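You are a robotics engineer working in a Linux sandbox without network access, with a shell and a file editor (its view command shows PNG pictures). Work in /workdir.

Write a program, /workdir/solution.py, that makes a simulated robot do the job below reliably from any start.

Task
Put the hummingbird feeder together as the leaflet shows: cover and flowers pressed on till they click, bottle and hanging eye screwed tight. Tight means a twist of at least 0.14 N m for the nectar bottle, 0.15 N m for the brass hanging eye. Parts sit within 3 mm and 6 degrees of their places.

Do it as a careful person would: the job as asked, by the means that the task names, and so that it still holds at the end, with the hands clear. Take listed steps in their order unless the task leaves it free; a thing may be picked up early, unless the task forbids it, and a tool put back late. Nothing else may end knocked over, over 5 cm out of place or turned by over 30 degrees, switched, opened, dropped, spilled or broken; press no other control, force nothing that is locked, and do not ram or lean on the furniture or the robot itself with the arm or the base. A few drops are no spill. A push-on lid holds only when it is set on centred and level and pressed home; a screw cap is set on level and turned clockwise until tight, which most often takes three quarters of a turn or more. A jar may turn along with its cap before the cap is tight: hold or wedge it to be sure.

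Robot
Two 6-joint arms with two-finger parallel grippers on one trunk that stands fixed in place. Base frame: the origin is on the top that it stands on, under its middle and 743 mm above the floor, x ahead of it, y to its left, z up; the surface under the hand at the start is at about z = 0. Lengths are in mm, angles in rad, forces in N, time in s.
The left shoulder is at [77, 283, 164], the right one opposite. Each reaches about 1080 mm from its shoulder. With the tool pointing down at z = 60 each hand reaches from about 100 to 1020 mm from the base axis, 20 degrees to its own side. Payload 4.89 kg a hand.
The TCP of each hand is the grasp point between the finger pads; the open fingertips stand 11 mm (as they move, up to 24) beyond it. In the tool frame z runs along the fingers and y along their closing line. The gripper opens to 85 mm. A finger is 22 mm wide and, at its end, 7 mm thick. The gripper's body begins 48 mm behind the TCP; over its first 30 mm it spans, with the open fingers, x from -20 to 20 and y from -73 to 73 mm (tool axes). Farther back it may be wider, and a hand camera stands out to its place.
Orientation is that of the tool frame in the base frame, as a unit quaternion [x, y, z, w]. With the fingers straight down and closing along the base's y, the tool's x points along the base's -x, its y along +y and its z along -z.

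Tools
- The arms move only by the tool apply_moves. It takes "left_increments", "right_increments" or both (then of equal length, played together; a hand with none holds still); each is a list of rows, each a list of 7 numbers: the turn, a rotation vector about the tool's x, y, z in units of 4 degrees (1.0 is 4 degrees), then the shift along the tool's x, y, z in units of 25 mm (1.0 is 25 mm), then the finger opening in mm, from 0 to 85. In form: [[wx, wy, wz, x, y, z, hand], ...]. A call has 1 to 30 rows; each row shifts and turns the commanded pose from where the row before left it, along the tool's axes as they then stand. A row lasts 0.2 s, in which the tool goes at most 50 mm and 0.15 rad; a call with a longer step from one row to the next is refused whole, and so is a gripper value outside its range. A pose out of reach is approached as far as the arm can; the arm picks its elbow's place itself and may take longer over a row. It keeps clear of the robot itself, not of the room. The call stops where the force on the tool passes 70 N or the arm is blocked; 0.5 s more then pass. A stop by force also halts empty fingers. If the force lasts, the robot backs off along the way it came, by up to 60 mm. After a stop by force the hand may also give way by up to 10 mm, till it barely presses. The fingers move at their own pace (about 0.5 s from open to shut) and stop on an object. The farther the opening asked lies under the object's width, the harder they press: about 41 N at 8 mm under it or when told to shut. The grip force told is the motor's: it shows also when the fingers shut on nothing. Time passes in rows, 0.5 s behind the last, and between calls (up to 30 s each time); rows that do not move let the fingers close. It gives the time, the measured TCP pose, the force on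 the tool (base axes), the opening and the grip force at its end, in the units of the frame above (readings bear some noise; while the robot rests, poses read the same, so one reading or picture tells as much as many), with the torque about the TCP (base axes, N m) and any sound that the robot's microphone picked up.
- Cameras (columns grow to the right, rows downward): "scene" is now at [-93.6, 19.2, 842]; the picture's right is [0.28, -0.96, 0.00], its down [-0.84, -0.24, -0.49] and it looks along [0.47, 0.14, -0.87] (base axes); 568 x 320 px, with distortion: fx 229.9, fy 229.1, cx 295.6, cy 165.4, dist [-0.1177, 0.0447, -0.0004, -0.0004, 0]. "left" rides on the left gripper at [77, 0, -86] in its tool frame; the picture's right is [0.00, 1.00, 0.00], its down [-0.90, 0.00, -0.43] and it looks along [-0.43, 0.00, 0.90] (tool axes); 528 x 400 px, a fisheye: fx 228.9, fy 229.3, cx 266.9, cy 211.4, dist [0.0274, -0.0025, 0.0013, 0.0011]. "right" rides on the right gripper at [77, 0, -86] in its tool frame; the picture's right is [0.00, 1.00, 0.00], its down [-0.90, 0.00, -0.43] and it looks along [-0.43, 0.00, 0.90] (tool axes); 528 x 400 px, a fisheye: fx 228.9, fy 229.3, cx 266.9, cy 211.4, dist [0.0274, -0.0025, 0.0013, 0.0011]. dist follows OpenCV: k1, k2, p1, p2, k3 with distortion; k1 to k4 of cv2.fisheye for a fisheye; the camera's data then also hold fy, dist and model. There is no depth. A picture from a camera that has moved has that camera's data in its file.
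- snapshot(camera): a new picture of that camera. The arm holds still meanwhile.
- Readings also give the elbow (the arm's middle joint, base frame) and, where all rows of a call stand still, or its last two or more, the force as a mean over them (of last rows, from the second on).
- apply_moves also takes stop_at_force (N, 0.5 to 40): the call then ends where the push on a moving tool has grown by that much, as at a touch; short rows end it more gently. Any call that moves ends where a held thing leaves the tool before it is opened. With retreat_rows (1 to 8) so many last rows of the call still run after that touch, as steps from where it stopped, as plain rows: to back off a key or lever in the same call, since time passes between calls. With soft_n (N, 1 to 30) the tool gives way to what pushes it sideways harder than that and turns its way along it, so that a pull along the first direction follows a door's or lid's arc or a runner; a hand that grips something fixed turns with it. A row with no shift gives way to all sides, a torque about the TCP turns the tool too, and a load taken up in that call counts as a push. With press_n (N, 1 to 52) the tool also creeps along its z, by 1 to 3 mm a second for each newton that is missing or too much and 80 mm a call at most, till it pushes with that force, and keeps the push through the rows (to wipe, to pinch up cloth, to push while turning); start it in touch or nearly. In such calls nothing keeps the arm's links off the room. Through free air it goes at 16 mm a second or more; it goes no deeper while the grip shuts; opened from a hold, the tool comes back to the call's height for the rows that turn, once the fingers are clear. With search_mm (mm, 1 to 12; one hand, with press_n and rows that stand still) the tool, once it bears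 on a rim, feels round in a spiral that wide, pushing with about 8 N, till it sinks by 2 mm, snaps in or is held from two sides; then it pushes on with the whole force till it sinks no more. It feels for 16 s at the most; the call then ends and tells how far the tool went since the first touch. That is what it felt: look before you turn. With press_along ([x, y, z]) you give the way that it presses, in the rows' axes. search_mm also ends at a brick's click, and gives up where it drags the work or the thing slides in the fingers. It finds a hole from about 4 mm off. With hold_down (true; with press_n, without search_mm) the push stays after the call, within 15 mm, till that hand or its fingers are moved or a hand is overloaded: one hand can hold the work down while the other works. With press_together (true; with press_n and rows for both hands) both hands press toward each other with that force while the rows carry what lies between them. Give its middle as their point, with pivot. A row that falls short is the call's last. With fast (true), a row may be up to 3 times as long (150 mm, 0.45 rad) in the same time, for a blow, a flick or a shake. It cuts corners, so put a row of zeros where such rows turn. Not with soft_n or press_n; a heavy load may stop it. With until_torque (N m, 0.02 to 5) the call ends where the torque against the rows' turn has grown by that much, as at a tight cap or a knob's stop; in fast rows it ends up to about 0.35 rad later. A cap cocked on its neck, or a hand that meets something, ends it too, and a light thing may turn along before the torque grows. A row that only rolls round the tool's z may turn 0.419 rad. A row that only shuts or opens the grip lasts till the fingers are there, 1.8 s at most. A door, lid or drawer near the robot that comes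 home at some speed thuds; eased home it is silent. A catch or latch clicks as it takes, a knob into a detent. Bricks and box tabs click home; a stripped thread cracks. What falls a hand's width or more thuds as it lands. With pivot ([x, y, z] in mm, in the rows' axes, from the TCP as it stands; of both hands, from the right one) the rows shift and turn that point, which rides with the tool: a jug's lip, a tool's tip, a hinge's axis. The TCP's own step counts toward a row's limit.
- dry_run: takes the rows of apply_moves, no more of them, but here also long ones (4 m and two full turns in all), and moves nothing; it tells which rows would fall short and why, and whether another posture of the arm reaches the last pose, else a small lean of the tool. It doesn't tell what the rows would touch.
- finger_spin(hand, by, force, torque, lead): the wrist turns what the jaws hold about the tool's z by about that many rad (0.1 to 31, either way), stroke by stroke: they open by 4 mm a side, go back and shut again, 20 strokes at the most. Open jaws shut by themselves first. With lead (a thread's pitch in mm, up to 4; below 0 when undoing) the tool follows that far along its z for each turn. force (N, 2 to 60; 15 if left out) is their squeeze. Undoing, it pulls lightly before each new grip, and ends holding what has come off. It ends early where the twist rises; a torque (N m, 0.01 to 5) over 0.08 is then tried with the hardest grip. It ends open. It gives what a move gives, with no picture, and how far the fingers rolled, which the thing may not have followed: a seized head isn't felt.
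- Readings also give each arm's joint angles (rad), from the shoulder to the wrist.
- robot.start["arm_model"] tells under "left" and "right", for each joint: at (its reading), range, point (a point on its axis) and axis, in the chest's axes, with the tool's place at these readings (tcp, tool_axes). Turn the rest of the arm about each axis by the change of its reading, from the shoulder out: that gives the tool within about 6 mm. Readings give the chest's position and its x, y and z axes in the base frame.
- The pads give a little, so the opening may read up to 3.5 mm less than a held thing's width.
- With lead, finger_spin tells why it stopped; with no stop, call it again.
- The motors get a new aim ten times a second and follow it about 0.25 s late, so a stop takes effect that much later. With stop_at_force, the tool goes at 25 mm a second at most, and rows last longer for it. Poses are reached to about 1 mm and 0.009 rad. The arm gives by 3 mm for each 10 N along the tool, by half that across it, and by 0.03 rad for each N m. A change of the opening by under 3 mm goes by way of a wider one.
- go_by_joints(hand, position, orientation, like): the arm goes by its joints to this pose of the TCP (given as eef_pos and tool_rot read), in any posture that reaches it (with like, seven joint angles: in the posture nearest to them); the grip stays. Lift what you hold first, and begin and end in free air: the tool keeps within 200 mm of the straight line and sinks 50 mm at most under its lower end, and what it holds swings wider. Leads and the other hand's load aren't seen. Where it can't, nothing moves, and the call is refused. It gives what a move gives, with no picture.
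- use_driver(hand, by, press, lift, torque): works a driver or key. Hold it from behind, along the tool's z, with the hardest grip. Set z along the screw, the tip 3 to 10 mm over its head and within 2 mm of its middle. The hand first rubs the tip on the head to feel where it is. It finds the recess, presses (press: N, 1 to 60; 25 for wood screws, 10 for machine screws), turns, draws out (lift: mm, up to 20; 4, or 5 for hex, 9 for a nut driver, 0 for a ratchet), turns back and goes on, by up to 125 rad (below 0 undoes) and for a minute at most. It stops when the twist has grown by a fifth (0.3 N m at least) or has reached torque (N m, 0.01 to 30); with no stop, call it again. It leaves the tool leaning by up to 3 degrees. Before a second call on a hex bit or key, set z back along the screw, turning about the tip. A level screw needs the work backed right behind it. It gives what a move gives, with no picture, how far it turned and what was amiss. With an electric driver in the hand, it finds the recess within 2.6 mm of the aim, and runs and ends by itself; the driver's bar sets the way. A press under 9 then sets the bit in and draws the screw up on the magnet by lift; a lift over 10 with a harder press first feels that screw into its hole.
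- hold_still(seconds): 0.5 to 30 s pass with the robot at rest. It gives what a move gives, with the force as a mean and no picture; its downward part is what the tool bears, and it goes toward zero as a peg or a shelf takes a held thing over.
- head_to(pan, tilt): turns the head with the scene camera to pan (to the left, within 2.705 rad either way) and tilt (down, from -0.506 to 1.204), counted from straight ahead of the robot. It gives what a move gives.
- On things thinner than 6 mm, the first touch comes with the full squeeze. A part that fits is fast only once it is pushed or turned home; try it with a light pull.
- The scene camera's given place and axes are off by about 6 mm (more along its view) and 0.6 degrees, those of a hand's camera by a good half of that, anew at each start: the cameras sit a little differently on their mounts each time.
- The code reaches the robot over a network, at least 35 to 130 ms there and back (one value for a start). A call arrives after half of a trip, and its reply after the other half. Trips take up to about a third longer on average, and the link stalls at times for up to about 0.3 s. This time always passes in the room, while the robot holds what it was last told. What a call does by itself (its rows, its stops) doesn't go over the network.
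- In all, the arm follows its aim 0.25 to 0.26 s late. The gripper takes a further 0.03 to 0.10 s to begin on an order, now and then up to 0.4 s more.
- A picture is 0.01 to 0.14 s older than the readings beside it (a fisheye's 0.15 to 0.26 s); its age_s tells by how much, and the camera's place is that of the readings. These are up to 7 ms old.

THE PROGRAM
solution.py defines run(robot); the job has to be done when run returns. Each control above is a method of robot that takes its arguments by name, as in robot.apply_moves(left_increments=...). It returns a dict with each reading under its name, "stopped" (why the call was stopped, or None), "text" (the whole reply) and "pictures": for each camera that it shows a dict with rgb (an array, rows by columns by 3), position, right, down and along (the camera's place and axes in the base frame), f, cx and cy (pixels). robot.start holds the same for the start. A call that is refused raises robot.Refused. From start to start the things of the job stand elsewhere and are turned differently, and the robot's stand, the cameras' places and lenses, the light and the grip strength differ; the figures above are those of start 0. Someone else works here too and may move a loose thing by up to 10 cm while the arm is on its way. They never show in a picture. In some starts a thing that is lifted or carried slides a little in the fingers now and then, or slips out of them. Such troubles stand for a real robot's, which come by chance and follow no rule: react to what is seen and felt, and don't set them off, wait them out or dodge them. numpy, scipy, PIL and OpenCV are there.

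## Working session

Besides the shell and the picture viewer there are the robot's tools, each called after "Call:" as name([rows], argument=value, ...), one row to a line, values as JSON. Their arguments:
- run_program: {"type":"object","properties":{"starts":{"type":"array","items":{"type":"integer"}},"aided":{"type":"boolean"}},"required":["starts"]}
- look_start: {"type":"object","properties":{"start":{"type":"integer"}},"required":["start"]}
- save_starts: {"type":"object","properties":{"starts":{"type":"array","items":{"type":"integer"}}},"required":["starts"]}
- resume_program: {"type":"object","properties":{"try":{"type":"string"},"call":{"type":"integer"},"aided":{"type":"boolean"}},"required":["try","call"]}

Start 0 reads:
t: 0.0
left_eef_pos: [591.5, 351.0, 316.0]
left_tool_rot: [0.0, 1.0, 0.0, 0.0]
left_wrist_force: [0.3, 0.0, -0.8]
left_ft_torque: [0.0, 0.02, 0.02]
left_opening: 85.3
left_grip_force: 0.1
left_joint angles: [-0.124, 0.066, 0.0, 1.581, 1.648, 1.571, -0.124]
left_elbow: [87.7, 417.0, 587.8]
right_eef_pos: [551.0, -105.6, 252.2]
right_tool_rot: [0.001, 1.0, 0.0, 0.0]
right_wrist_force: [-0.3, 0.9, 0.5]
right_ft_torque: [-0.02, 0.0, -0.02]
right_opening: 85.2
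right_grip_force: 0.0
right_joint angles: [0.339, 0.201, 0.0, 1.592, 1.792, 1.571, 0.339]
right_elbow: [140.7, -384.9, 578.3]
chest position: [0.2, 0.1, 164.1]
chest axes: [[1.0, -0.0004, 0.0], [0.0004, 1.0, 0.0], [0.0, 0.0, 1.0]]
head pan, tilt: [0.281, 1.054]
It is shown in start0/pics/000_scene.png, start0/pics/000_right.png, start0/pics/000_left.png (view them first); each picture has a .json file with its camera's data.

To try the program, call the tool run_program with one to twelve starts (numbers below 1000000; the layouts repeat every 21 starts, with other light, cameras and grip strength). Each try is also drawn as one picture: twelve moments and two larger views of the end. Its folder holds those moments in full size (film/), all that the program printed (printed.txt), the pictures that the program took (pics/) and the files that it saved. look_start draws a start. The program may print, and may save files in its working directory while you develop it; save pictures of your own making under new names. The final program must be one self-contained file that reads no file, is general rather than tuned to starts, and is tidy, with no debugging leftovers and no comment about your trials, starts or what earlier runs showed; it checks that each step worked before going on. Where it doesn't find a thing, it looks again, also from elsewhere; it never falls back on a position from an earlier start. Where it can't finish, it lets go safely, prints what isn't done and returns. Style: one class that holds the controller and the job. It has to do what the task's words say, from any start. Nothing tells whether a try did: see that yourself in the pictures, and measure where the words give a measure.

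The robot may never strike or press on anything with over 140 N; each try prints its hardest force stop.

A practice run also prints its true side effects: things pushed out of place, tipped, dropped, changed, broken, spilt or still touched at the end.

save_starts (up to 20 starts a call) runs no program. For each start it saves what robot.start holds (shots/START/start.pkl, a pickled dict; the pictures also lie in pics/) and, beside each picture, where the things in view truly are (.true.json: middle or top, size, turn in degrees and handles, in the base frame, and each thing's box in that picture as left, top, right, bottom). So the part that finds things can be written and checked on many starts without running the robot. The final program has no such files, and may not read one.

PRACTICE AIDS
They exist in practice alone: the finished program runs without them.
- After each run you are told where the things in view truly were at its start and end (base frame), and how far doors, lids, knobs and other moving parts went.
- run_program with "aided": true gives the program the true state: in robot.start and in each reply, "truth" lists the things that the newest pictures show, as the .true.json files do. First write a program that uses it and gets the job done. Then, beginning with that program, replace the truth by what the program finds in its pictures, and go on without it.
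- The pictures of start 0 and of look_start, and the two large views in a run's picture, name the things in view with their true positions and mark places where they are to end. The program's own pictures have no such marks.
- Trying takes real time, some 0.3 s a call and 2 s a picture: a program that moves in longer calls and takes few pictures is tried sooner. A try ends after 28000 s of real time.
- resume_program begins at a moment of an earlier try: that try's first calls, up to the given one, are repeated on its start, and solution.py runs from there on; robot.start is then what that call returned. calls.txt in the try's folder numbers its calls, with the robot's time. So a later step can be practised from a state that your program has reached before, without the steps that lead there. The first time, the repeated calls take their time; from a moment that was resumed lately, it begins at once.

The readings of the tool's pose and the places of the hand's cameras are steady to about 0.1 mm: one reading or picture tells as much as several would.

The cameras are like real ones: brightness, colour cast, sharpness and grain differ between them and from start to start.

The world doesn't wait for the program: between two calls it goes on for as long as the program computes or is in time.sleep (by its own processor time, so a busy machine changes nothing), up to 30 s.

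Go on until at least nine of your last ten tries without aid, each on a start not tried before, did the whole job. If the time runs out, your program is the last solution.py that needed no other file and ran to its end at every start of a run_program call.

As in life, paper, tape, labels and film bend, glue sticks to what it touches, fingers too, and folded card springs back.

```bash
cd /workdir; ls -laR . | head -50; cat start0/pics/*.json; nproc; free -g; python3 -c "import cv2, numpy, scipy; print(cv2.__version__, numpy.__version__, scipy.__version__)"; pip list 2>/dev/null
```

```text
.:
total 16
drwxr-xr-x  4 agent agent 4096 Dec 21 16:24 .
drwxr-xr-x 22 root  root  4096 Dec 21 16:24 ..
drwxr-xr-x  2 agent agent 4096 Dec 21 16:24 pics
drwxr-xr-x  3 agent agent 4096 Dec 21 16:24 start0

./pics:
total 8
drwxr-xr-x 2 agent agent 4096 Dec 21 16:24 .
drwxr-xr-x 4 agent agent 4096 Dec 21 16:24 ..

./start0:
total 12
drwxr-xr-x 3 agent agent 4096 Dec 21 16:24 .
drwxr-xr-x 4 agent agent 4096 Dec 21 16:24 ..
drwxr-xr-x 2 agent agent 4096 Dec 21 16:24 pics

./start0/pics:
total 828
drwxr-xr-x 2 agent agent   4096 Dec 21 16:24 .
drwxr-xr-x 3 agent agent   4096 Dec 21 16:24 ..
-rw-r--r-- 1 agent agent    268 Jan  1  1970 000_left.json
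-rw-r--r-- 1 agent agent 281882 Jan  1  1970 000_left.png
-rw-r--r-- 1 agent agent    271 Jan  1  1970 000_right.json
-rw-r--r-- 1 agent agent 259100 Jan  1  1970 000_right.png
-rw-r--r-- 1 agent agent    272 Jan  1  1970 000_scene.json
-rw-r--r-- 1 agent agent 280692 Jan  1  1970 000_scene.png
{"position": [514.0, 351.2, 402.6], "right": [-0.0014, 1.0, -0.0018], "down": [0.9026, 0.002, 0.4305], "along": [0.4305, -0.001, -0.9026], "f": 228.9, "cx": 266.9, "cy": 211.4, "fy": 229.3, "dist": [0.0274, -0.0025, 0.0013, 0.0011], "model": "fisheye", "age_s": 0.173}{"position": [473.8, -105.6, 338.4], "right": [-0.0013, 1.0, -0.0009], "down": [0.9025, 0.0015, 0.4307], "along": [0.4307, -0.0003, -0.9025], "f": 228.9, "cx": 266.9, "cy": 211.4, "fy": 229.3, "dist": [0.0274, -0.0025, 0.0013, 0.0011], "model": "fisheye", "age_s": 0.234}{"position": [-93.6, 19.2, 842.0], "right": [0.277, -0.9609, 0.0], "down": [-0.8355, -0.2409, -0.494], "along": [0.4746, 0.1368, -0.8695], "f": 229.9, "cx": 295.6, "cy": 165.4, "fy": 229.1, "dist": [-0.1177, 0.0447, -0.0004, -0.0004, 0], "model": "radial", "age_s": 0.037}2
               total        used        free      shared  buff/cache   available
Mem:               3           0           3           0           0           3
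Swap:              0           0           0
4.12.0 2.3.5 1.16.1
```

View /workdir/start0/pics/000_scene.png

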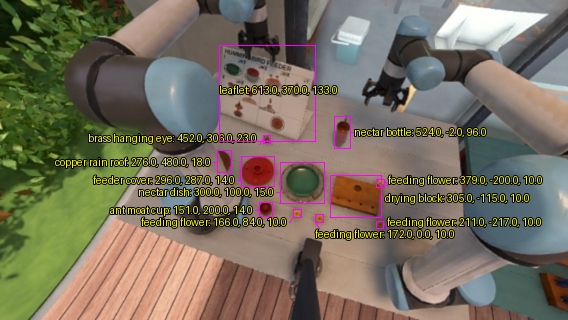

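View /workdir/start0/pics/000_right.png

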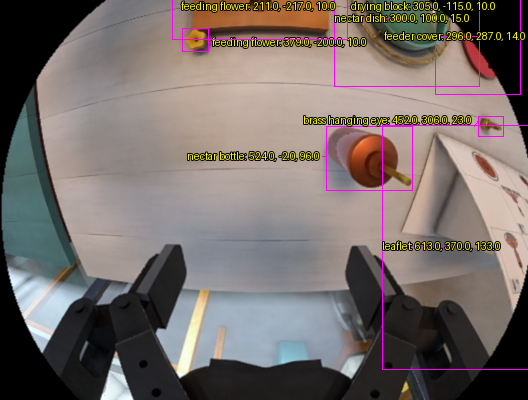

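View /workdir/start0/pics/000_left.png

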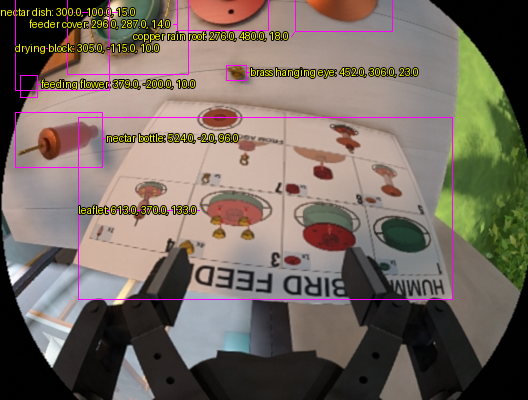

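Call:
save_starts(starts=[0,1,2,3,4,5,6,7,8,9,10,11,12,13,14,15,16,17,18,19])

```text
shots/0: start.pkl, pics/000_scene.true.json, pics/000_right.true.json, pics/000_left.true.json
shots/1: start.pkl, pics/000_scene.true.json, pics/000_right.true.json, pics/000_left.true.json
shots/2: start.pkl, pics/000_scene.true.json, pics/000_right.true.json, pics/000_left.true.json
shots/3: start.pkl, pics/000_scene.true.json, pics/000_right.true.json, pics/000_left.true.json
shots/4: start.pkl, pics/000_scene.true.json, pics/000_right.true.json, pics/000_left.true.json
shots/5: start.pkl, pics/000_scene.true.json, pics/000_right.true.json, pics/000_left.true.json
shots/6: start.pkl, pics/000_scene.true.json, pics/000_right.true.json, pics/000_left.true.json
shots/7: start.pkl, pics/000_scene.true.json, pics/000_right.true.json, pics/000_left.true.json
shots/8: start.pkl, pics/000_scene.true.json, pics/000_right.true.json, pics/000_left.true.json
shots/9: start.pkl, pics/000_scene.true.json, pics/000_right.true.json, pics/000_left.true.json
shots/10: start.pkl, pics/000_scene.true.json, pics/000_right.true.json, pics/000_left.true.json
shots/11: start.pkl, pics/000_scene.true.json, pics/000_right.true.json, pics/000_left.true.json
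shots/12: start.pkl, pics/000_scene.true.json, pics/000_right.true.json, pics/000_left.true.json
shots/13: start.pkl, pics/000_scene.true.json, pics/000_right.true.json, pics/000_left.true.json
shots/14: start.pkl, pics/000_scene.true.json, pics/000_right.true.json, pics/000_left.true.json
shots/15: start.pkl, pics/000_scene.true.json, pics/000_right.true.json, pics/000_left.true.json
shots/16: start.pkl, pics/000_scene.true.json, pics/000_right.true.json, pics/000_left.true.json
shots/17: start.pkl, pics/000_scene.true.json, pics/000_right.true.json, pics/000_left.true.json
shots/18: start.pkl, pics/000_scene.true.json, pics/000_right.true.json, pics/000_left.true.json
shots/19: start.pkl, pics/000_scene.true.json, pics/000_right.true.json, pics/000_left.true.json
```

Call:
look_start(start=1)

```text
t: 0.0
left_eef_pos: [498.2, 621.3, 309.5]
left_tool_rot: [0.0, 1.0, 0.0, 0.0]
left_wrist_force: [-0.1, -0.8, -0.2]
left_ft_torque: [0.01, 0.0, -0.01]
left_opening: 85.1
left_grip_force: 0.0
left_joint angles: [-0.712, -0.065, 0.0, 1.728, 1.665, 1.571, -0.712]
left_elbow: [43.6, 395.3, 590.2]
right_eef_pos: [560.7, -22.0, 331.4]
right_tool_rot: [0.0, 1.0, 0.0, 0.0]
right_wrist_force: [0.5, -0.1, 0.4]
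right_ft_torque: [-0.01, -0.03, 0.02]
right_opening: 85.3
right_grip_force: 0.0
right_joint angles: [0.461, 0.319, 0.0, 1.237, 1.557, 1.571, 0.461]
right_elbow: [177.4, -353.6, 564.6]
chest position: [-0.2, 0.1, 163.9]
chest axes: [[1.0, 0.0, 0.0], [0.0, 1.0, 0.0], [0.0, 0.0, 1.0]]
head pan, tilt: [0.201, 0.984]
pictures: runs/002_start1/pics/000_scene.png, runs/002_start1/pics/000_right.png, runs/002_start1/pics/000_left.png
```

```bash
cd /workdir; ls shots/0 shots/0/pics; cat shots/0/pics/000_scene.true.json; echo; python3 -c "
import pickle
s=pickle.load(open('shots/0/start.pkl','rb'))
for k,v in s.items():
    if k=='pictures':
        for c,p in v.items(): print(c,{a:(b if a!='rgb' else b.shape) for a,b in p.items()})
    else: print(k,repr(v))
"
```

```text
shots/0:
pics
start.pkl

shots/0/pics:
000_left.json
000_left.png
000_left.true.json
000_right.json
000_right.png
000_right.true.json
000_scene.json
000_scene.png
000_scene.true.json
{"time_s": 0.0, "things": [{"name": "nectar dish", "centre": [300.0, 100.0, 15.0], "size": [181.0, 180.0, 30.0], "yaw": -178.0, "tilt": 0, "foot_top_z": [0.0, 30.0], "box": [280, 162, 324, 203]}, {"name": "copper rain roof", "centre": [276.0, 480.0, 18.0], "size": [142.0, 142.0, 35.0], "yaw": -10.0, "tilt": 0, "foot_top_z": [0.0, 35.0], "box": [217, 150, 231, 172]}, {"name": "ant moat cup", "centre": [151.0, 200.0, 14.0], "size": [48.0, 48.0, 28.0], "yaw": -59.0, "tilt": 0, "foot_top_z": [0.0, 28.0], "box": [259, 202, 272, 216]}, {"name": "feeder cover", "centre": [296.0, 287.0, 14.0], "size": [131.0, 131.0, 27.0], "yaw": -81.0, "tilt": 0, "foot_top_z": [0.0, 27.0], "box": [241, 156, 274, 186]}, {"name": "feeding flower", "centre": [166.0, 84.0, 10.0], "size": [28.0, 27.0, 21.0], "yaw": 171.0, "tilt": 0, "foot_top_z": [0.0, 21.0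], "box": [293, 209, 301, 217]}, {"name": "feeding flower", "centre": [379.0, -200.0, 10.0], "size": [28.0, 27.0, 21.0], "yaw": -152.0, "tilt": 0, "foot_top_z": [0.0, 21.0], "box": [376, 179, 384, 187]}, {"name": "feeding flower", "centre": [211.0, -217.0, 10.0], "size": [28.0, 27.0, 21.0], "yaw": 135.0, "tilt": 0, "foot_top_z": [0.0, 21.0], "box": [376, 221, 383, 228]}, {"name": "feeding flower", "centre": [172.0, 0.0, 10.0], "size": [28.0, 27.0, 21.0], "yaw": 2.0, "tilt": 0, "foot_top_z": [0.0, 21.0], "box": [315, 214, 323, 222]}, {"name": "nectar bottle", "centre": [524.0, -2.0, 96.0], "size": [53.0, 53.0, 192.0], "yaw": 149.0, "tilt": 0, "foot_top_z": [0.0, 192.0], "box": [334, 116, 350, 148]}, {"name": "brass hanging eye", "centre": [452.0, 306.0, 23.0], "size": [31.0, 22.0, 45.0], "yaw": 78.0, "tilt": 0, "foot_top_z": [0.0, 45.0], "box": [263, 135, 270, 143]}, {"name": "leaflet", "centre": [613.0, 370.0, 133.0], "size": [420.0, 193.0, 265.0], "yaw": -98.0, "tilt": 0, "foot_top_z": [0.0, 265.0], "box": [219, 45, 315, 141]}, {"name": "drying block", "centre": [305.0, -115.0, 10.0], "size": [180.0, 120.0, 20.0], "yaw": -90.0, "tilt": 0, "foot_top_z": [0.0, 20.0], "box": [330, 175, 381, 217]}]}
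stopped None
text 't: 0.0\nleft_eef_pos: [591.5, 351.0, 316.0]\nleft_tool_rot: [0.0, 1.0, 0.0, 0.0]\nleft_wrist_force: [0.3, 0.0, -0.8]\nleft_ft_torque: [0.0, 0.02, 0.02]\nleft_opening: 85.3\nleft_grip_force: 0.1\nleft_joint angles: [-0.124, 0.066, 0.0, 1.581, 1.648, 1.571, -0.124]\nleft_elbow: [87.7, 417.0, 587.8]\nright_eef_pos: [551.0, -105.6, 252.2]\nright_tool_rot: [0.001, 1.0, 0.0, 0.0]\nright_wrist_force: [-0.3, 0.9, 0.5]\nright_ft_torque: [-0.02, 0.0, -0.02]\nright_opening: 85.2\nright_grip_force: 0.0\nright_joint angles: [0.339, 0.201, 0.0, 1.592, 1.792, 1.571, 0.339]\nright_elbow: [140.7, -384.9, 578.3]\nchest position: [0.2, 0.1, 164.1]\nchest axes: [[1.0, -0.0004, 0.0], [0.0004, 1.0, 0.0], [0.0, 0.0, 1.0]]\nhead pan, tilt: [0.281, 1.054]'
t 0.0
left_eef_pos [591.5, 351.0, 316.0]
left_tool_rot [0.0, 1.0, 0.0, 0.0]
left_wrist_force [0.3, 0.0, -0.8]
left_ft_torque [0.0, 0.02, 0.02]
left_opening 85.3
left_grip_force 0.1
left_joint angles [-0.124, 0.066, 0.0, 1.581, 1.648, 1.571, -0.124]
left_elbow [87.7, 417.0, 587.8]
right_eef_pos [551.0, -105.6, 252.2]
right_tool_rot [0.001, 1.0, 0.0, 0.0]
right_wrist_force [-0.3, 0.9, 0.5]
right_ft_torque [-0.02, 0.0, -0.02]
right_opening 85.2
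right_grip_force 0.0
right_joint angles [0.339, 0.201, 0.0, 1.592, 1.792, 1.571, 0.339]
right_elbow [140.7, -384.9, 578.3]
chest position [0.2, 0.1, 164.1]
chest axes [[1.0, -0.0004, 0.0], [0.0004, 1.0, 0.0], [0.0, 0.0, 1.0]]
head pan, tilt [0.281, 1.054]
scene {'position': array([-93.6,  19.2, 842. ]), 'right': array([ 0.277 , -0.9609,  0.    ]), 'down': array([-0.8355, -0.2409, -0.494 ]), 'along': array([ 0.4746,  0.1368, -0.8695]), 'f': 229.9, 'cx': 295.6, 'cy': 165.4, 'fy': 229.1, 'dist': array([-0.1177,  0.0447, -0.0004, -0.0004,  0.    ]), 'model': 'radial', 'age_s': 0.037, 'rgb': (320, 568, 3)}
right {'position': array([ 473.8, -105.6,  338.4]), 'right': array([-1.3e-03,  1.0e+00, -9.0e-04]), 'down': array([0.9025, 0.0015, 0.4307]), 'along': array([ 4.307e-01, -3.000e-04, -9.025e-01]), 'f': 228.9, 'cx': 266.9, 'cy': 211.4, 'fy': 229.3, 'dist': array([ 0.0274, -0.0025,  0.0013,  0.0011]), 'model': 'fisheye', 'age_s': 0.234, 'rgb': (400, 528, 3)}
left {'position': array([514. , 351.2, 402.6]), 'right': array([-0.0014,  1.    , -0.0018]), 'down': array([0.9026, 0.002 , 0.4305]), 'along': array([ 0.4305, -0.001 , -0.9026]), 'f': 228.9, 'cx': 266.9, 'cy': 211.4, 'fy': 229.3, 'dist': array([ 0.0274, -0.0025,  0.0013,  0.0011]), 'model': 'fisheye', 'age_s': 0.173, 'rgb': (400, 528, 3)}
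arm_model {'left': {'at': [-0.12427, 0.06597, 0.0, 1.58144, 1.64742, 1.5708, -0.12462], 'range': [[-2.96706, 2.96706], [-1.65806, 1.95477], [0.0, 0.0], [0.03491, 2.86234], [-1.15192, 4.76475], [-2.96706, 2.96706], [-3.05433, 3.05433]], 'point': [[60.0, 420.0, 0.0], [77.1, 283.1, 0.0], [77.1, 283.1, 0.0], [88.7, 416.5, 424.1], [476.5, 464.9, 394.1], [492.3, 338.9, 394.1], [591.5, 351.3, 294.1]], 'axis': [[0.0, 0.0, -1.0], [-0.1239, 0.9923, 0.0], [0.0, 0.0, 0.0], [-0.1239, 0.9923, 0.0], [0.1239, -0.9923, 0.0], [0.9923, 0.1239, 0.0], [0.0, 0.0001, 1.0]], 'slides': [False, False, False, False, False, False, False], 'tcp': [591.5, 351.3, 152.1], 'tool_axes': [[-1.0, 0.0004, 0.0], [0.0004, 1.0, -0.0001], [0.0, -0.0001, -1.0]]}, 'right': {'at': [0.33772, 0.20124, 0.0, 1.59122, 1.79298, 1.57027, 0.33842], 'range': [[-2.96706, 2.96706], [-1.65806, 1.95477], [0.0, 0.0], [0.03491, 2.86234], [-1.15192, 4.76475], [-2.96706, 2.96706], [-3.05433, 3.05433]], 'point': [[60.0, -420.0, 0.0], [14.3, -289.8, 0.0], [14.3, -289.8, 0.0], [137.8, -385.3, 416.5], [498.6, -258.5, 330.3], [456.5, -138.7, 330.3], [550.9, -105.5, 230.4]], 'axis': [[0.0, 0.0, 1.0], [-0.3314, 0.9435, 0.0], [0.0, 0.0, 0.0], [-0.3314, 0.9435, 0.0], [0.3314, -0.9435, 0.0], [-0.9435, -0.3314, -0.0007], [0.0005, 0.0008, -1.0]], 'slides': [False, False, False, False, False, False, False], 'tcp': [551.0, -105.4, 88.4], 'tool_axes': [[-1.0, 0.0006, -0.0005], [0.0006, 1.0, 0.0008], [0.0005, 0.0008, -1.0]]}}
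```

View /workdir/runs/002_start1/pics/000_scene.png

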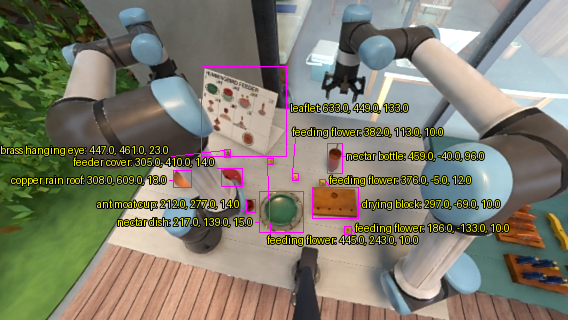

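Call:
save_starts(starts=[20,21,22,23,24,25,26,27,28,29,30,31,32,33,34,35,36,37,38,39])

```text
shots/20: start.pkl, pics/000_scene.true.json, pics/000_right.true.json, pics/000_left.true.json
shots/21: start.pkl, pics/000_scene.true.json, pics/000_right.true.json, pics/000_left.true.json
shots/22: start.pkl, pics/000_scene.true.json, pics/000_right.true.json, pics/000_left.true.json
shots/23: start.pkl, pics/000_scene.true.json, pics/000_right.true.json, pics/000_left.true.json
shots/24: start.pkl, pics/000_scene.true.json, pics/000_right.true.json, pics/000_left.true.json
shots/25: start.pkl, pics/000_scene.true.json, pics/000_right.true.json, pics/000_left.true.json
shots/26: start.pkl, pics/000_scene.true.json, pics/000_right.true.json, pics/000_left.true.json
shots/27: start.pkl, pics/000_scene.true.json, pics/000_right.true.json, pics/000_left.true.json
shots/28: start.pkl, pics/000_scene.true.json, pics/000_right.true.json, pics/000_left.true.json
shots/29: start.pkl, pics/000_scene.true.json, pics/000_right.true.json, pics/000_left.true.json
shots/30: start.pkl, pics/000_scene.true.json, pics/000_right.true.json, pics/000_left.true.json
shots/31: start.pkl, pics/000_scene.true.json, pics/000_right.true.json, pics/000_left.true.json
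shots/32: start.pkl, pics/000_scene.true.json, pics/000_right.true.json, pics/000_left.true.json
shots/33: start.pkl, pics/000_scene.true.json, pics/000_right.true.json, pics/000_left.true.json
shots/34: start.pkl, pics/000_scene.true.json, pics/000_right.true.json, pics/000_left.true.json
shots/35: start.pkl, pics/000_scene.true.json, pics/000_right.true.json, pics/000_left.true.json
shots/36: start.pkl, pics/000_scene.true.json, pics/000_right.true.json, pics/000_left.true.json
shots/37: start.pkl, pics/000_scene.true.json, pics/000_right.true.json, pics/000_left.true.json
shots/38: start.pkl, pics/000_scene.true.json, pics/000_right.true.json, pics/000_left.true.json
shots/39: start.pkl, pics/000_scene.true.json, pics/000_right.true.json, pics/000_left.true.json
```

```bash
cd /workdir; cat > tab.py <<'E'
import json,pickle,glob
for s in range(0,24):
    try: st=pickle.load(open(f'shots/{s}/start.pkl','rb'))
    except: continue
    th={}
    for c in ['scene','left','right']:
        for t in json.load(open(f'shots/{s}/pics/000_{c}.true.json'))['things']:
            th[(t['name'],tuple(t['centre']))]=t
    print('==',s,st['left_eef_pos'],st['right_eef_pos'],st['head pan, tilt'], st['scene']['position'] if 'scene' in st else '')
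    print('; '.join(f"{k[0].split()[-1]} {[int(x) for x in t['centre']]} s{[int(x) for x in t['size']]} y{int(t['yaw'])} t{t['tilt']}" for k,t in sorted(th.items())))
E
python3 tab.py
```

```text
== 0 [591.5, 351.0, 316.0] [551.0, -105.6, 252.2] [0.281, 1.054] 
cup [151, 200, 14] s[48, 48, 28] y-59 t0; eye [452, 306, 23] s[31, 22, 45] y78 t0; roof [276, 480, 18] s[142, 142, 35] y-10 t0; block [305, -115, 10] s[180, 120, 20] y-90 t0; cover [296, 287, 14] s[131, 131, 27] y-81 t0; flower [166, 84, 10] s[28, 27, 21] y171 t0; flower [172, 0, 10] s[28, 27, 21] y2 t0; flower [211, -217, 10] s[28, 27, 21] y135 t0; flower [379, -200, 10] s[28, 27, 21] y-152 t0; leaflet [613, 370, 133] s[420, 193, 265] y-98 t0; bottle [524, -2, 96] s[53, 53, 192] y149 t0; dish [300, 100, 15] s[181, 180, 30] y-178 t0
== 1 [498.2, 621.3, 309.5] [560.7, -22.0, 331.4] [0.201, 0.984] 
cup [212, 277, 14] s[48, 48, 28] y3 t0; eye [447, 461, 23] s[31, 22, 45] y96 t0; roof [308, 609, 18] s[142, 142, 35] y80 t0; block [297, -69, 10] s[180, 120, 20] y-82 t0; cover [305, 410, 14] s[131, 131, 27] y-47 t0; flower [186, -133, 10] s[28, 27, 21] y70 t0; flower [376, -5, 12] s[28, 27, 21] y78 t86; flower [382, 113, 10] s[28, 27, 21] y125 t0; flower [445, 243, 10] s[28, 27, 21] y-92 t0; leaflet [633, 449, 133] s[420, 193, 265] y-108 t0; bottle [459, -40, 96] s[53, 53, 192] y5 t0; dish [217, 139, 15] s[181, 180, 30] y179 t0
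== 2 [401.2, 451.2, 334.6] [474.7, -11.1, 288.4] [0.257, 1.047] 
cup [190, 421, 14] s[48, 48, 28] y-55 t0; eye [444, 291, 23] s[31, 22, 45] y80 t0; roof [367, 554, 18] s[142, 142, 35] y-164 t0; block [305, -65, 10] s[180, 120, 20] y-90 t0; cover [305, 340, 14] s[131, 131, 27] y-90 t0; flower [195, -129, 10] s[28, 27, 21] y12 t0; flower [200, 157, 10] s[28, 27, 21] y-130 t0; flower [267, -180, 10] s[28, 27, 21] y-69 t0; flower [402, -126, 10] s[28, 27, 21] y47 t0; leaflet [629, 366, 133] s[420, 193, 265] y-105 t0; bottle [497, -6, 96] s[53, 53, 192] y-38 t0; dish [359, 152, 15] s[181, 180, 30] y-81 t0
== 3 [530.5, 476.5, 308.2] [557.8, -60.9, 312.4] [0.246, 1.138] 
cup [247, 348, 14] s[48, 48, 28] y-88 t0; eye [389, 242, 23] s[31, 22, 45] y-149 t0; roof [299, 527, 18] s[142, 142, 35] y-56 t0; block [308, -186, 10] s[180, 120, 20] y-113 t0; cover [136, 231, 14] s[131, 131, 27] y-84 t0; flower [148, -35, 10] s[28, 27, 21] y-62 t0; flower [152, 106, 10] s[28, 27, 21] y-40 t0; flower [176, 45, 10] s[28, 27, 21] y141 t0; flower [372, 163, 10] s[28, 27, 21] y178 t0; leaflet [611, 308, 133] s[420, 193, 265] y-97 t0; bottle [221, -193, 96] s[53, 53, 192] y52 t0; dish [330, 32, 15] s[181, 180, 30] y3 t0
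== 4 [541.2, 148.3, 279.0] [525.4, -334.8, 328.6] [0.422, 1.194] 
cup [317, 315, 14] s[48, 48, 28] y-141 t0; eye [310, 205, 23] s[31, 22, 45] y-93 t0; roof [211, 450, 18] s[142, 142, 35] y171 t0; cover [159, 260, 14] s[131, 131, 27] y-102 t0; flower [78, -208, 10] s[28, 27, 21] y-102 t0; flower [95, -50, 10] s[28, 27, 21] y-170 t0; flower [98, -183, 10] s[28, 27, 21] y-146 t180; flower [124, -293, 10] s[28, 27, 21] y-153 t0; leaflet [504, 352, 133] s[420, 193, 265] y-86 t0; bottle [410, -139, 96] s[53, 53, 192] y-172 t0; dish [238, 35, 15] s[181, 180, 30] y-87 t0
== 5 [244.8, 748.2, 342.2] [547.7, -120.1, 254.7] [0.508, 1.103] 
cup [200, 427, 14] s[48, 48, 28] y-177 t0; eye [149, 345, 23] s[31, 22, 45] y-86 t0; roof [367, 587, 18] s[142, 142, 35] y-83 t0; block [305, -65, 10] s[180, 120, 20] y-90 t0; cover [363, 381, 14] s[131, 131, 27] y28 t0; flower [187, -75, 10] s[28, 27, 21] y-118 t0; flower [226, -149, 10] s[28, 27, 21] y-147 t0; flower [338, -182, 10] s[28, 27, 21] y-173 t0; flower [411, -116, 10] s[28, 27, 21] y7 t0; bottle [330, -65, 102] s[53, 53, 192] y-90 t0; dish [267, 157, 15] s[181, 180, 30] y-70 t0
== 6 [443.5, 512.1, 299.2] [474.6, 18.4, 308.0] [0.398, 1.086] 
cup [274, 286, 14] s[48, 48, 28] y-104 t0; eye [191, 183, 23] s[31, 22, 45] y-167 t0; roof [206, 526, 18] s[142, 142, 35] y104 t0; block [305, -115, 10] s[180, 120, 20] y-90 t0; cover [437, 369, 14] s[131, 131, 27] y-166 t0; flower [202, -103, 10] s[28, 27, 21] y71 t0; flower [209, 241, 10] s[28, 27, 21] y-107 t0; flower [399, -138, 10] s[28, 27, 21] y84 t0; flower [419, -78, 10] s[28, 27, 21] y133 t0; leaflet [669, 291, 133] s[420, 193, 265] y-81 t0; bottle [156, 108, 96] s[53, 53, 192] y-128 t0; dish [364, 110, 15] s[181, 180, 30] y-78 t0
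== 7 [519.5, 322.1, 319.0] [591.8, -165.7, 320.7] [0.435, 1.112] 
cup [109, 294, 14] s[48, 48, 28] y174 t0; eye [351, 499, 23] s[31, 22, 45] y60 t0; roof [287, 653, 18] s[142, 142, 35] y-161 t0; block [305, -65, 10] s[180, 120, 20] y-90 t0; cover [327, 356, 14] s[131, 131, 27] y-4 t0; flower [287, -183, 10] s[28, 27, 21] y178 t0; flower [380, -156, 9] s[28, 27, 21] y31 t51; flower [389, -67, 12] s[28, 27, 21] y56 t86; flower [425, 9, 10] s[28, 27, 21] y-106 t0; leaflet [564, 377, 133] s[420, 193, 265] y-77 t0; bottle [186, -37, 96] s[53, 53, 192] y-21 t0; dish [306, 135, 15] s[181, 180, 30] y-90 t0
== 8 [536.8, 162.6, 307.6] [601.8, -298.8, 291.9] [0.288, 1.126] 
cup [104, 223, 14] s[48, 48, 28] y-161 t0; eye [211, 280, 23] s[31, 22, 45] y-90 t0; roof [285, 527, 18] s[142, 142, 35] y143 t0; block [305, -165, 10] s[180, 120, 20] y-90 t0; cover [387, 240, 14] s[131, 131, 27] y-158 t0; flower [162, -204, 10] s[28, 27, 21] y-109 t0; flower [164, -50, 10] s[28, 27, 21] y-133 t0; flower [175, -127, 10] s[28, 27, 21] y43 t0; flower [388, -133, 10] s[28, 27, 21] y-156 t0; leaflet [634, 316, 133] s[420, 193, 265] y-86 t0; bottle [420, -218, 96] s[53, 53, 192] y71 t0; dish [318, 42, 15] s[181, 180, 30] y-85 t0
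== 9 [537.5, 374.9, 272.3] [556.0, -74.2, 261.7] [0.518, 1.162] 
cup [183, 326, 14] s[48, 48, 28] y-9 t0; eye [181, 211, 23] s[31, 22, 45] y10 t0; roof [282, 643, 18] s[142, 142, 35] y-118 t0; block [305, -65, 10] s[180, 120, 20] y-90 t0; cover [378, 377, 14] s[131, 131, 27] y21 t0; flower [197, 101, 10] s[28, 27, 21] y136 t0; flower [343, -187, 9] s[28, 27, 21] y136 t51; flower [402, -63, 10] s[28, 27, 21] y172 t0; flower [456, 205, 10] s[28, 27, 21] y180 t0; leaflet [625, 382, 133] s[420, 193, 265] y-93 t0; bottle [122, -124, 96] s[53, 53, 192] y-145 t0; dish [325, 149, 15] s[181, 180, 30] y-90 t0
== 10 [523.8, 503.0, 297.4] [559.4, -40.5, 272.6] [0.253, 1.133] 
cup [93, 264, 14] s[48, 48, 28] y38 t0; eye [387, 339, 23] s[31, 22, 45] y-180 t0; roof [342, 637, 18] s[142, 142, 35] y-108 t0; block [333, -104, 10] s[180, 120, 20] y-101 t0; cover [244, 430, 14] s[131, 131, 27] y-172 t0; flower [195, 95, 10] s[28, 27, 21] y39 t0; flower [200, -57, 10] s[28, 27, 21] y-150 t0; flower [203, 28, 10] s[28, 27, 21] y-101 t0; flower [452, 48, 10] s[28, 27, 21] y-74 t0; leaflet [603, 437, 133] s[420, 193, 265] y-89 t0; bottle [363, -217, 96] s[53, 53, 192] y151 t0; dish [334, 184, 15] s[181, 180, 30] y-88 t0
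== 11 [599.6, 486.0, 346.9] [548.3, -119.0, 344.5] [0.326, 1.087] 
cup [170, 373, 14] s[48, 48, 28] y123 t0; eye [103, 226, 23] s[31, 22, 45] y138 t0; roof [380, 577, 18] s[142, 142, 35] y56 t0; block [417, -127, 10] s[180, 120, 20] y-110 t0; cover [345, 317, 14] s[131, 131, 27] y-101 t0; flower [172, -50, 10] s[28, 27, 21] y-90 t0; flower [222, -172, 10] s[28, 27, 21] y166 t0; flower [352, -91, 10] s[28, 27, 21] y14 t0; flower [448, 66, 10] s[28, 27, 21] y65 t0; leaflet [629, 403, 133] s[420, 193, 265] y-97 t0; bottle [500, -128, 96] s[53, 53, 192] y-80 t0; dish [280, 91, 15] s[181, 180, 30] y-90 t0
== 12 [438.3, 448.1, 248.9] [474.5, -14.2, 288.6] [0.723, 1.166] 
cup [431, 563, 14] s[48, 48, 28] y116 t0; eye [509, 181, 23] s[31, 22, 45] y84 t0; roof [259, 588, 18] s[142, 142, 35] y156 t0; block [305, -65, 10] s[180, 120, 20] y-90 t0; cover [301, 333, 14] s[131, 131, 27] y-103 t0; flower [204, -93, 10] s[28, 27, 21] y168 t0; flower [204, -31, 10] s[28, 27, 21] y92 t0; flower [293, -192, 10] s[28, 27, 21] y-113 t0; flower [425, -60, 10] s[28, 27, 21] y-158 t0; leaflet [642, 438, 133] s[420, 193, 265] y-84 t0; bottle [373, 87, 96] s[53, 53, 192] y-164 t0; dish [225, 140, 15] s[181, 180, 30] y-6 t0
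== 13 [265.3, 737.1, 303.3] [553.3, -92.9, 310.1] [0.44, 1.052] 
cup [176, 377, 14] s[48, 48, 28] y50 t0; eye [323, 497, 23] s[31, 22, 45] y111 t0; roof [352, 649, 18] s[142, 142, 35] y-150 t0; block [305, -65, 10] s[180, 120, 20] y-90 t0; cover [337, 372, 14] s[131, 131, 27] y115 t0; flower [175, 109, 10] s[28, 27, 21] y-22 t0; flower [213, -198, 10] s[28, 27, 21] y163 t0; flower [271, -208, 10] s[28, 27, 21] y60 t0; flower [409, -119, 10] s[28, 27, 21] y150 t0; bottle [165, -52, 96] s[53, 53, 192] y-22 t0; dish [331, 151, 15] s[181, 180, 30] y-98 t0
== 14 [501.6, 599.6, 301.3] [386.0, 44.0, 347.9] [-0.284, 1.201] 
cup [96, -238, 14] s[48, 48, 28] y167 t0; eye [117, 21, 23] s[31, 22, 45] y53 t0; roof [-108, -119, 18] s[142, 142, 35] y-65 t0; block [396, 262, 10] s[180, 120, 20] y45 t0; cover [153, -80, 14] s[131, 131, 27] y-43 t0; flower [182, 250, 10] s[28, 27, 21] y-121 t0; flower [321, 361, 10] s[28, 27, 21] y-142 t0; flower [332, 4, 10] s[28, 27, 21] y106 t0; flower [493, 334, 10] s[28, 27, 21] y-127 t0; bottle [463, 81, 96] s[53, 53, 192] y166 t0; dish [253, 121, 15] s[181, 180, 30] y44 t0
== 15 [529.4, 328.5, 274.9] [652.1, -237.8, 277.5] [-0.29, 1.159] 
cup [233, -179, 14] s[48, 48, 28] y33 t0; eye [107, -11, 23] s[31, 22, 45] y148 t0; roof [-163, -289, 18] s[142, 142, 35] y141 t0; block [407, 189, 10] s[180, 120, 20] y44 t0; cover [78, -121, 14] s[131, 131, 27] y45 t0; flower [298, 274, 10] s[28, 27, 21] y75 t0; flower [318, 206, 10] s[28, 27, 21] y98 t0; flower [361, 252, 10] s[28, 27, 21] y118 t0; flower [525, 138, 10] s[28, 27, 21] y15 t0; bottle [422, -68, 96] s[53, 53, 192] y32 t0; dish [260, 30, 15] s[181, 180, 30] y142 t0
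== 16 [454.1, 388.4, 301.4] [474.7, -3.1, 341.1] [0.328, 1.098] 
cup [473, 290, 14] s[48, 48, 28] y101 t0; eye [126, 260, 23] s[31, 22, 45] y-140 t0; roof [242, 495, 18] s[142, 142, 35] y87 t0; block [335, -59, 10] s[180, 120, 20] y-96 t0; cover [305, 340, 14] s[131, 131, 27] y-90 t0; flower [170, -74, 10] s[28, 27, 21] y26 t0; flower [258, -159, 12] s[28, 27, 21] y134 t86; flower [434, 110, 10] s[28, 27, 21] y-39 t0; flower [434, 163, 10] s[28, 27, 21] y140 t0; leaflet [657, 361, 133] s[420, 193, 265] y-86 t0; bottle [456, -64, 96] s[53, 53, 192] y101 t0; dish [271, 154, 15] s[181, 180, 30] y94 t0
== 17 [563.5, 388.3, 310.2] [612.1, -124.9, 282.8] [0.684, 1.138] 
cup [122, 187, 14] s[48, 48, 28] y113 t0; eye [329, 480, 23] s[31, 22, 45] y-139 t0; roof [210, 519, 18] s[142, 142, 35] y4 t0; block [305, -65, 10] s[180, 120, 20] y-90 t0; cover [305, 341, 14] s[131, 131, 27] y84 t0; flower [202, -183, 10] s[28, 27, 21] y-62 t0; flower [205, -63, 10] s[28, 27, 21] y-54 t0; flower [323, -192, 10] s[28, 27, 21] y43 t0; flower [420, -23, 10] s[28, 27, 21] y-159 t0; leaflet [587, 459, 133] s[420, 193, 265] y-96 t0; bottle [454, 169, 96] s[53, 53, 192] y53 t0; dish [302, 158, 15] s[181, 180, 30] y87 t0
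== 18 [618.6, 426.4, 309.3] [553.3, -92.3, 314.7] [-0.471, 1.197] 
cup [292, -239, 14] s[48, 48, 28] y-138 t0; eye [97, 138, 23] s[31, 22, 45] y-139 t0; roof [-82, -186, 18] s[142, 142, 35] y-23 t0; block [396, 204, 10] s[180, 120, 20] y46 t0; cover [95, -106, 14] s[131, 131, 27] y43 t0; flower [273, 235, 10] s[28, 27, 21] y158 t0; flower [385, 304, 10] s[28, 27, 21] y35 t0; flower [400, 65, 10] s[28, 27, 21] y-73 t0; flower [503, 103, 10] s[28, 27, 21] y-86 t0; bottle [584, 211, 96] s[53, 53, 192] y-131 t0; dish [239, 29, 15] s[181, 180, 30] y41 t0
== 19 [603.1, 526.5, 254.0] [561.3, -2.2, 313.7] [0.658, 1.105] 
cup [160, 346, 14] s[48, 48, 28] y-108 t0; eye [444, 446, 23] s[31, 22, 45] y-30 t0; roof [266, 649, 18] s[142, 142, 35] y-145 t0; block [305, -65, 10] s[180, 120, 20] y-90 t0; cover [302, 395, 14] s[131, 131, 27] y100 t0; flower [191, 145, 10] s[28, 27, 21] y-157 t0; flower [253, -214, 10] s[28, 27, 21] y-2 t0; flower [403, 22, 10] s[28, 27, 21] y-81 t0; flower [406, -102, 10] s[28, 27, 21] y111 t0; leaflet [663, 373, 133] s[420, 193, 265] y-95 t0; bottle [159, -49, 96] s[53, 53, 192] y163 t0; dish [317, 170, 15] s[181, 180, 30] y-89 t0
== 20 [464.4, 451.0, 260.5] [558.0, -58.6, 323.9] [0.325, 1.11] 
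cup [389, 306, 14] s[48, 48, 28] y-155 t0; eye [483, 305, 23] s[31, 22, 45] y-36 t0; roof [279, 582, 18] s[142, 142, 35] y-77 t0; block [305, -65, 10] s[180, 120, 20] y-90 t0; cover [113, 261, 14] s[131, 131, 27] y87 t0; flower [164, -46, 10] s[28, 27, 21] y-107 t0; flower [173, 96, 10] s[28, 27, 21] y-49 t0; flower [426, -56, 10] s[28, 27, 21] y-13 t0; flower [457, 171, 10] s[28, 27, 21] y23 t0; leaflet [631, 373, 133] s[420, 193, 265] y-89 t0; bottle [182, -161, 96] s[53, 53, 192] y108 t0; dish [318, 149, 15] s[181, 180, 30] y-100 t0
== 21 [532.7, 315.4, 254.2] [545.5, -131.7, 333.9] [0.403, 1.108] 
cup [151, 200, 14] s[48, 48, 28] y-59 t0; eye [452, 306, 23] s[31, 22, 45] y78 t0; roof [276, 480, 18] s[142, 142, 35] y-10 t0; block [305, -115, 10] s[180, 120, 20] y-90 t0; cover [296, 288, 14] s[131, 131, 27] y-81 t0; flower [166, 84, 10] s[28, 27, 21] y171 t0; flower [172, 0, 10] s[28, 27, 21] y2 t0; flower [211, -217, 10] s[28, 27, 21] y135 t0; flower [379, -200, 10] s[28, 27, 21] y-152 t0; leaflet [613, 370, 133] s[420, 193, 265] y-98 t0; bottle [524, -1, 96] s[53, 53, 192] y149 t0; dish [300, 100, 15] s[181, 180, 30] y-178 t0
== 22 [337.9, 762.6, 273.3] [560.6, -9.3, 247.3] [0.552, 1.038] 
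cup [212, 277, 14] s[48, 48, 28] y3 t0; eye [447, 461, 23] s[31, 22, 45] y96 t0; roof [308, 609, 18] s[142, 142, 35] y80 t0; block [297, -69, 10] s[180, 120, 20] y-82 t0; cover [306, 410, 14] s[131, 131, 27] y-47 t0; flower [186, -133, 10] s[28, 27, 21] y70 t0; flower [376, -5, 12] s[28, 27, 21] y78 t86; flower [382, 113, 10] s[28, 27, 21] y125 t0; flower [445, 243, 10] s[28, 27, 21] y-92 t0; bottle [459, -40, 96] s[53, 53, 192] y5 t0; dish [218, 139, 15] s[181, 180, 30] y179 t0
== 23 [486.2, 448.5, 272.1] [474.6, -2.0, 337.1] [0.447, 1.093] 
cup [190, 421, 14] s[48, 48, 28] y-55 t0; eye [444, 291, 23] s[31, 22, 45] y80 t0; roof [367, 554, 18] s[142, 142, 35] y-164 t0; block [305, -65, 10] s[180, 120, 20] y-90 t0; cover [305, 340, 14] s[131, 131, 27] y-90 t0; flower [195, -129, 10] s[28, 27, 21] y12 t0; flower [200, 157, 10] s[28, 27, 21] y-130 t0; flower [267, -180, 10] s[28, 27, 21] y-69 t0; flower [402, -126, 10] s[28, 27, 21] y47 t0; leaflet [629, 366, 133] s[420, 193, 265] y-105 t0; bottle [497, -6, 96] s[53, 53, 192] y-38 t0; dish [359, 152, 15] s[181, 180, 30] y-81 t0
```

```bash
cd /workdir; cat > mont.py <<'E'
import sys,cv2,numpy as np
# mont.py out cols scale files...
out=sys.argv[1];cols=int(sys.argv[2]);sc=float(sys.argv[3])
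ims=[cv2.imread(f) for f in sys.argv[4:]]
h=max(i.shape[0] for i in ims);w=max(i.shape[1] for i in ims)
rows=(len(ims)+cols-1)//cols
M=np.zeros((int(h*sc)*rows,int(w*sc)*cols,3),np.uint8)
for k,(i,f) in enumerate(zip(ims,sys.argv[4:])):
    i=cv2.resize(i,(int(i.shape[1]*sc),int(i.shape[0]*sc)),interpolation=cv2.INTER_CUBIC if sc>1 else cv2.INTER_AREA)
    cv2.putText(i,f[-28:],(3,12),0,0.4,(0,255,255),1)
    r,c=divmod(k,cols)
    M[r*int(h*sc):r*int(h*sc)+i.shape[0],c*int(w*sc):c*int(w*sc)+i.shape[1]]=i
cv2.imwrite(out,M)
E
mkdir -p v; python3 mont.py v/a.png 3 1 shots/{2,3,4,5,7,9,14,15,18}/pics/000_scene.png
```

```text
(no output)
```

View /workdir/v/a.png

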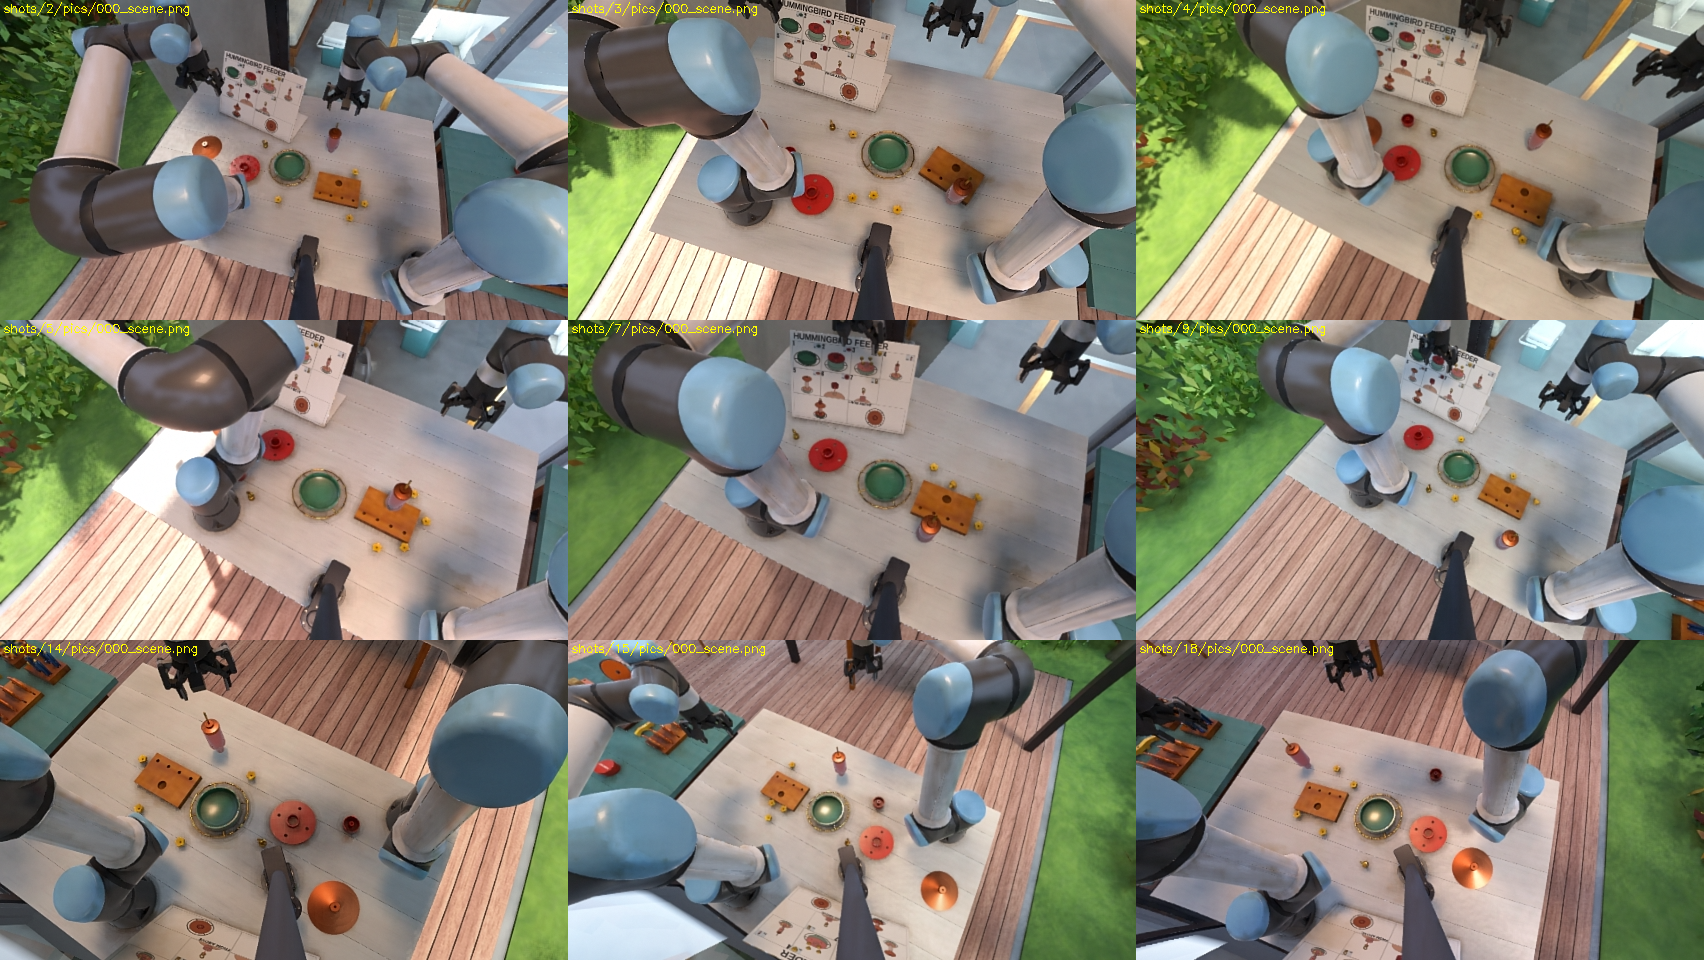

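```bash
cd /workdir; cat > lib.py <<'E'
import numpy as np, cv2, pickle, json, time
from scipy.spatial.transform import Rotation as Rot
U_ROT=np.radians(4.0); U_MM=25.0
def unit(v):
    v=np.asarray(v,float); return v/np.linalg.norm(v)
def rz(a): return Rot.from_rotvec([0,0,a]).as_matrix()
DOWN=np.diag([-1.,1,-1])
def down(yaw=0,pitch=0):
    # yaw: direction in which the camera looks; pitch: fingers lean that way
    return rz(yaw)@Rot.from_rotvec([0,-pitch,0]).as_matrix()@DOWN
class Base:
    def __init__(s,robot):
        s.r=robot; s.last=robot.start
        s.grip={h:min(85.,s.last[h+'_opening']) for h in('left','right')}
        s.n=0
    def pose(s,h):
        return np.array(s.last[h+'_eef_pos'],float),Rot.from_quat(s.last[h+'_tool_rot']).as_matrix()
    def rows(s,p0,R0,p1,R1,g,mm=45.,rad=0.14):
        w=Rot.from_matrix(R0.T@R1).as_rotvec()
        n=int(max(1,np.ceil(np.linalg.norm(p1-p0)/mm),np.ceil(np.linalg.norm(w)/rad)))
        out=[];R=R0
        for i in range(n):
            d=R.T@(p1-p0)/n
            out.append([*(w/n/U_ROT),*(d/U_MM),g]); R=R@Rot.from_rotvec(w/n).as_matrix()
        return [[float(x) for x in r] for r in out]
    def play(s,h,rows,**kw):
        for i in range(0,len(rows),30):
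            s.last=s.r.apply_moves(**{h+'_increments':rows[i:i+30]},**kw)
            if s.last['stopped']: print('STOP',s.last['stopped']);break
        return s.last
    def go(s,h,p,R=None,g=None,mm=45.,rad=0.14,**kw):
        p0,R0=s.pose(h)
        if R is None:R=R0
        if g is not None:s.grip[h]=g
        p=np.array(p,float)
        r=s.play(h,s.rows(p0,R0,p,R,s.grip[h],mm,rad),**kw)
        p1,R1=s.pose(h)
        print('go',h,np.round(p,1),'err',np.round(p1-p,1),np.round(Rot.from_matrix(R1@R.T).as_rotvec(),4),'F',r[h+'_wrist_force'],r[h+'_ft_torque'],'open',r[h+'_opening'],r[h+'_grip_force'],'t',r['t'])
        return r
    def snap(s,c,name=None):
        r=s.r.snapshot(camera=c)
        p=r['pictures'][c]
        s.n+=1
        pickle.dump({'pic':p,'last':{k:v for k,v in s.last.items() if k!='pictures'},'truth':r.get('truth')},open(f'{s.n:02d}_{name or c}.pkl','wb'))
        return p
E
cat > e1.py <<'E'
def run(robot):
    b=Base(robot)
    print(robot.start.keys())
    print(robot.start.get('truth'))
    r=b.go('left',[420,351,316],down(0,0))
    print(r['text']); print(r.keys())
    for p,pit in [([430,380,300],0.45),([480,290,260],0.45),([490,460,260],0.45),([470,290,170],0.45),([480,460,170],0.45)]:
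        b.go('left',p,down(-0.14,pit))
        b.snap('left')
    r=robot.snapshot(camera='scene'); print(r.keys(), r['text'])
E
cat lib.py e1.py > solution.py
```

```text
(no output)
```

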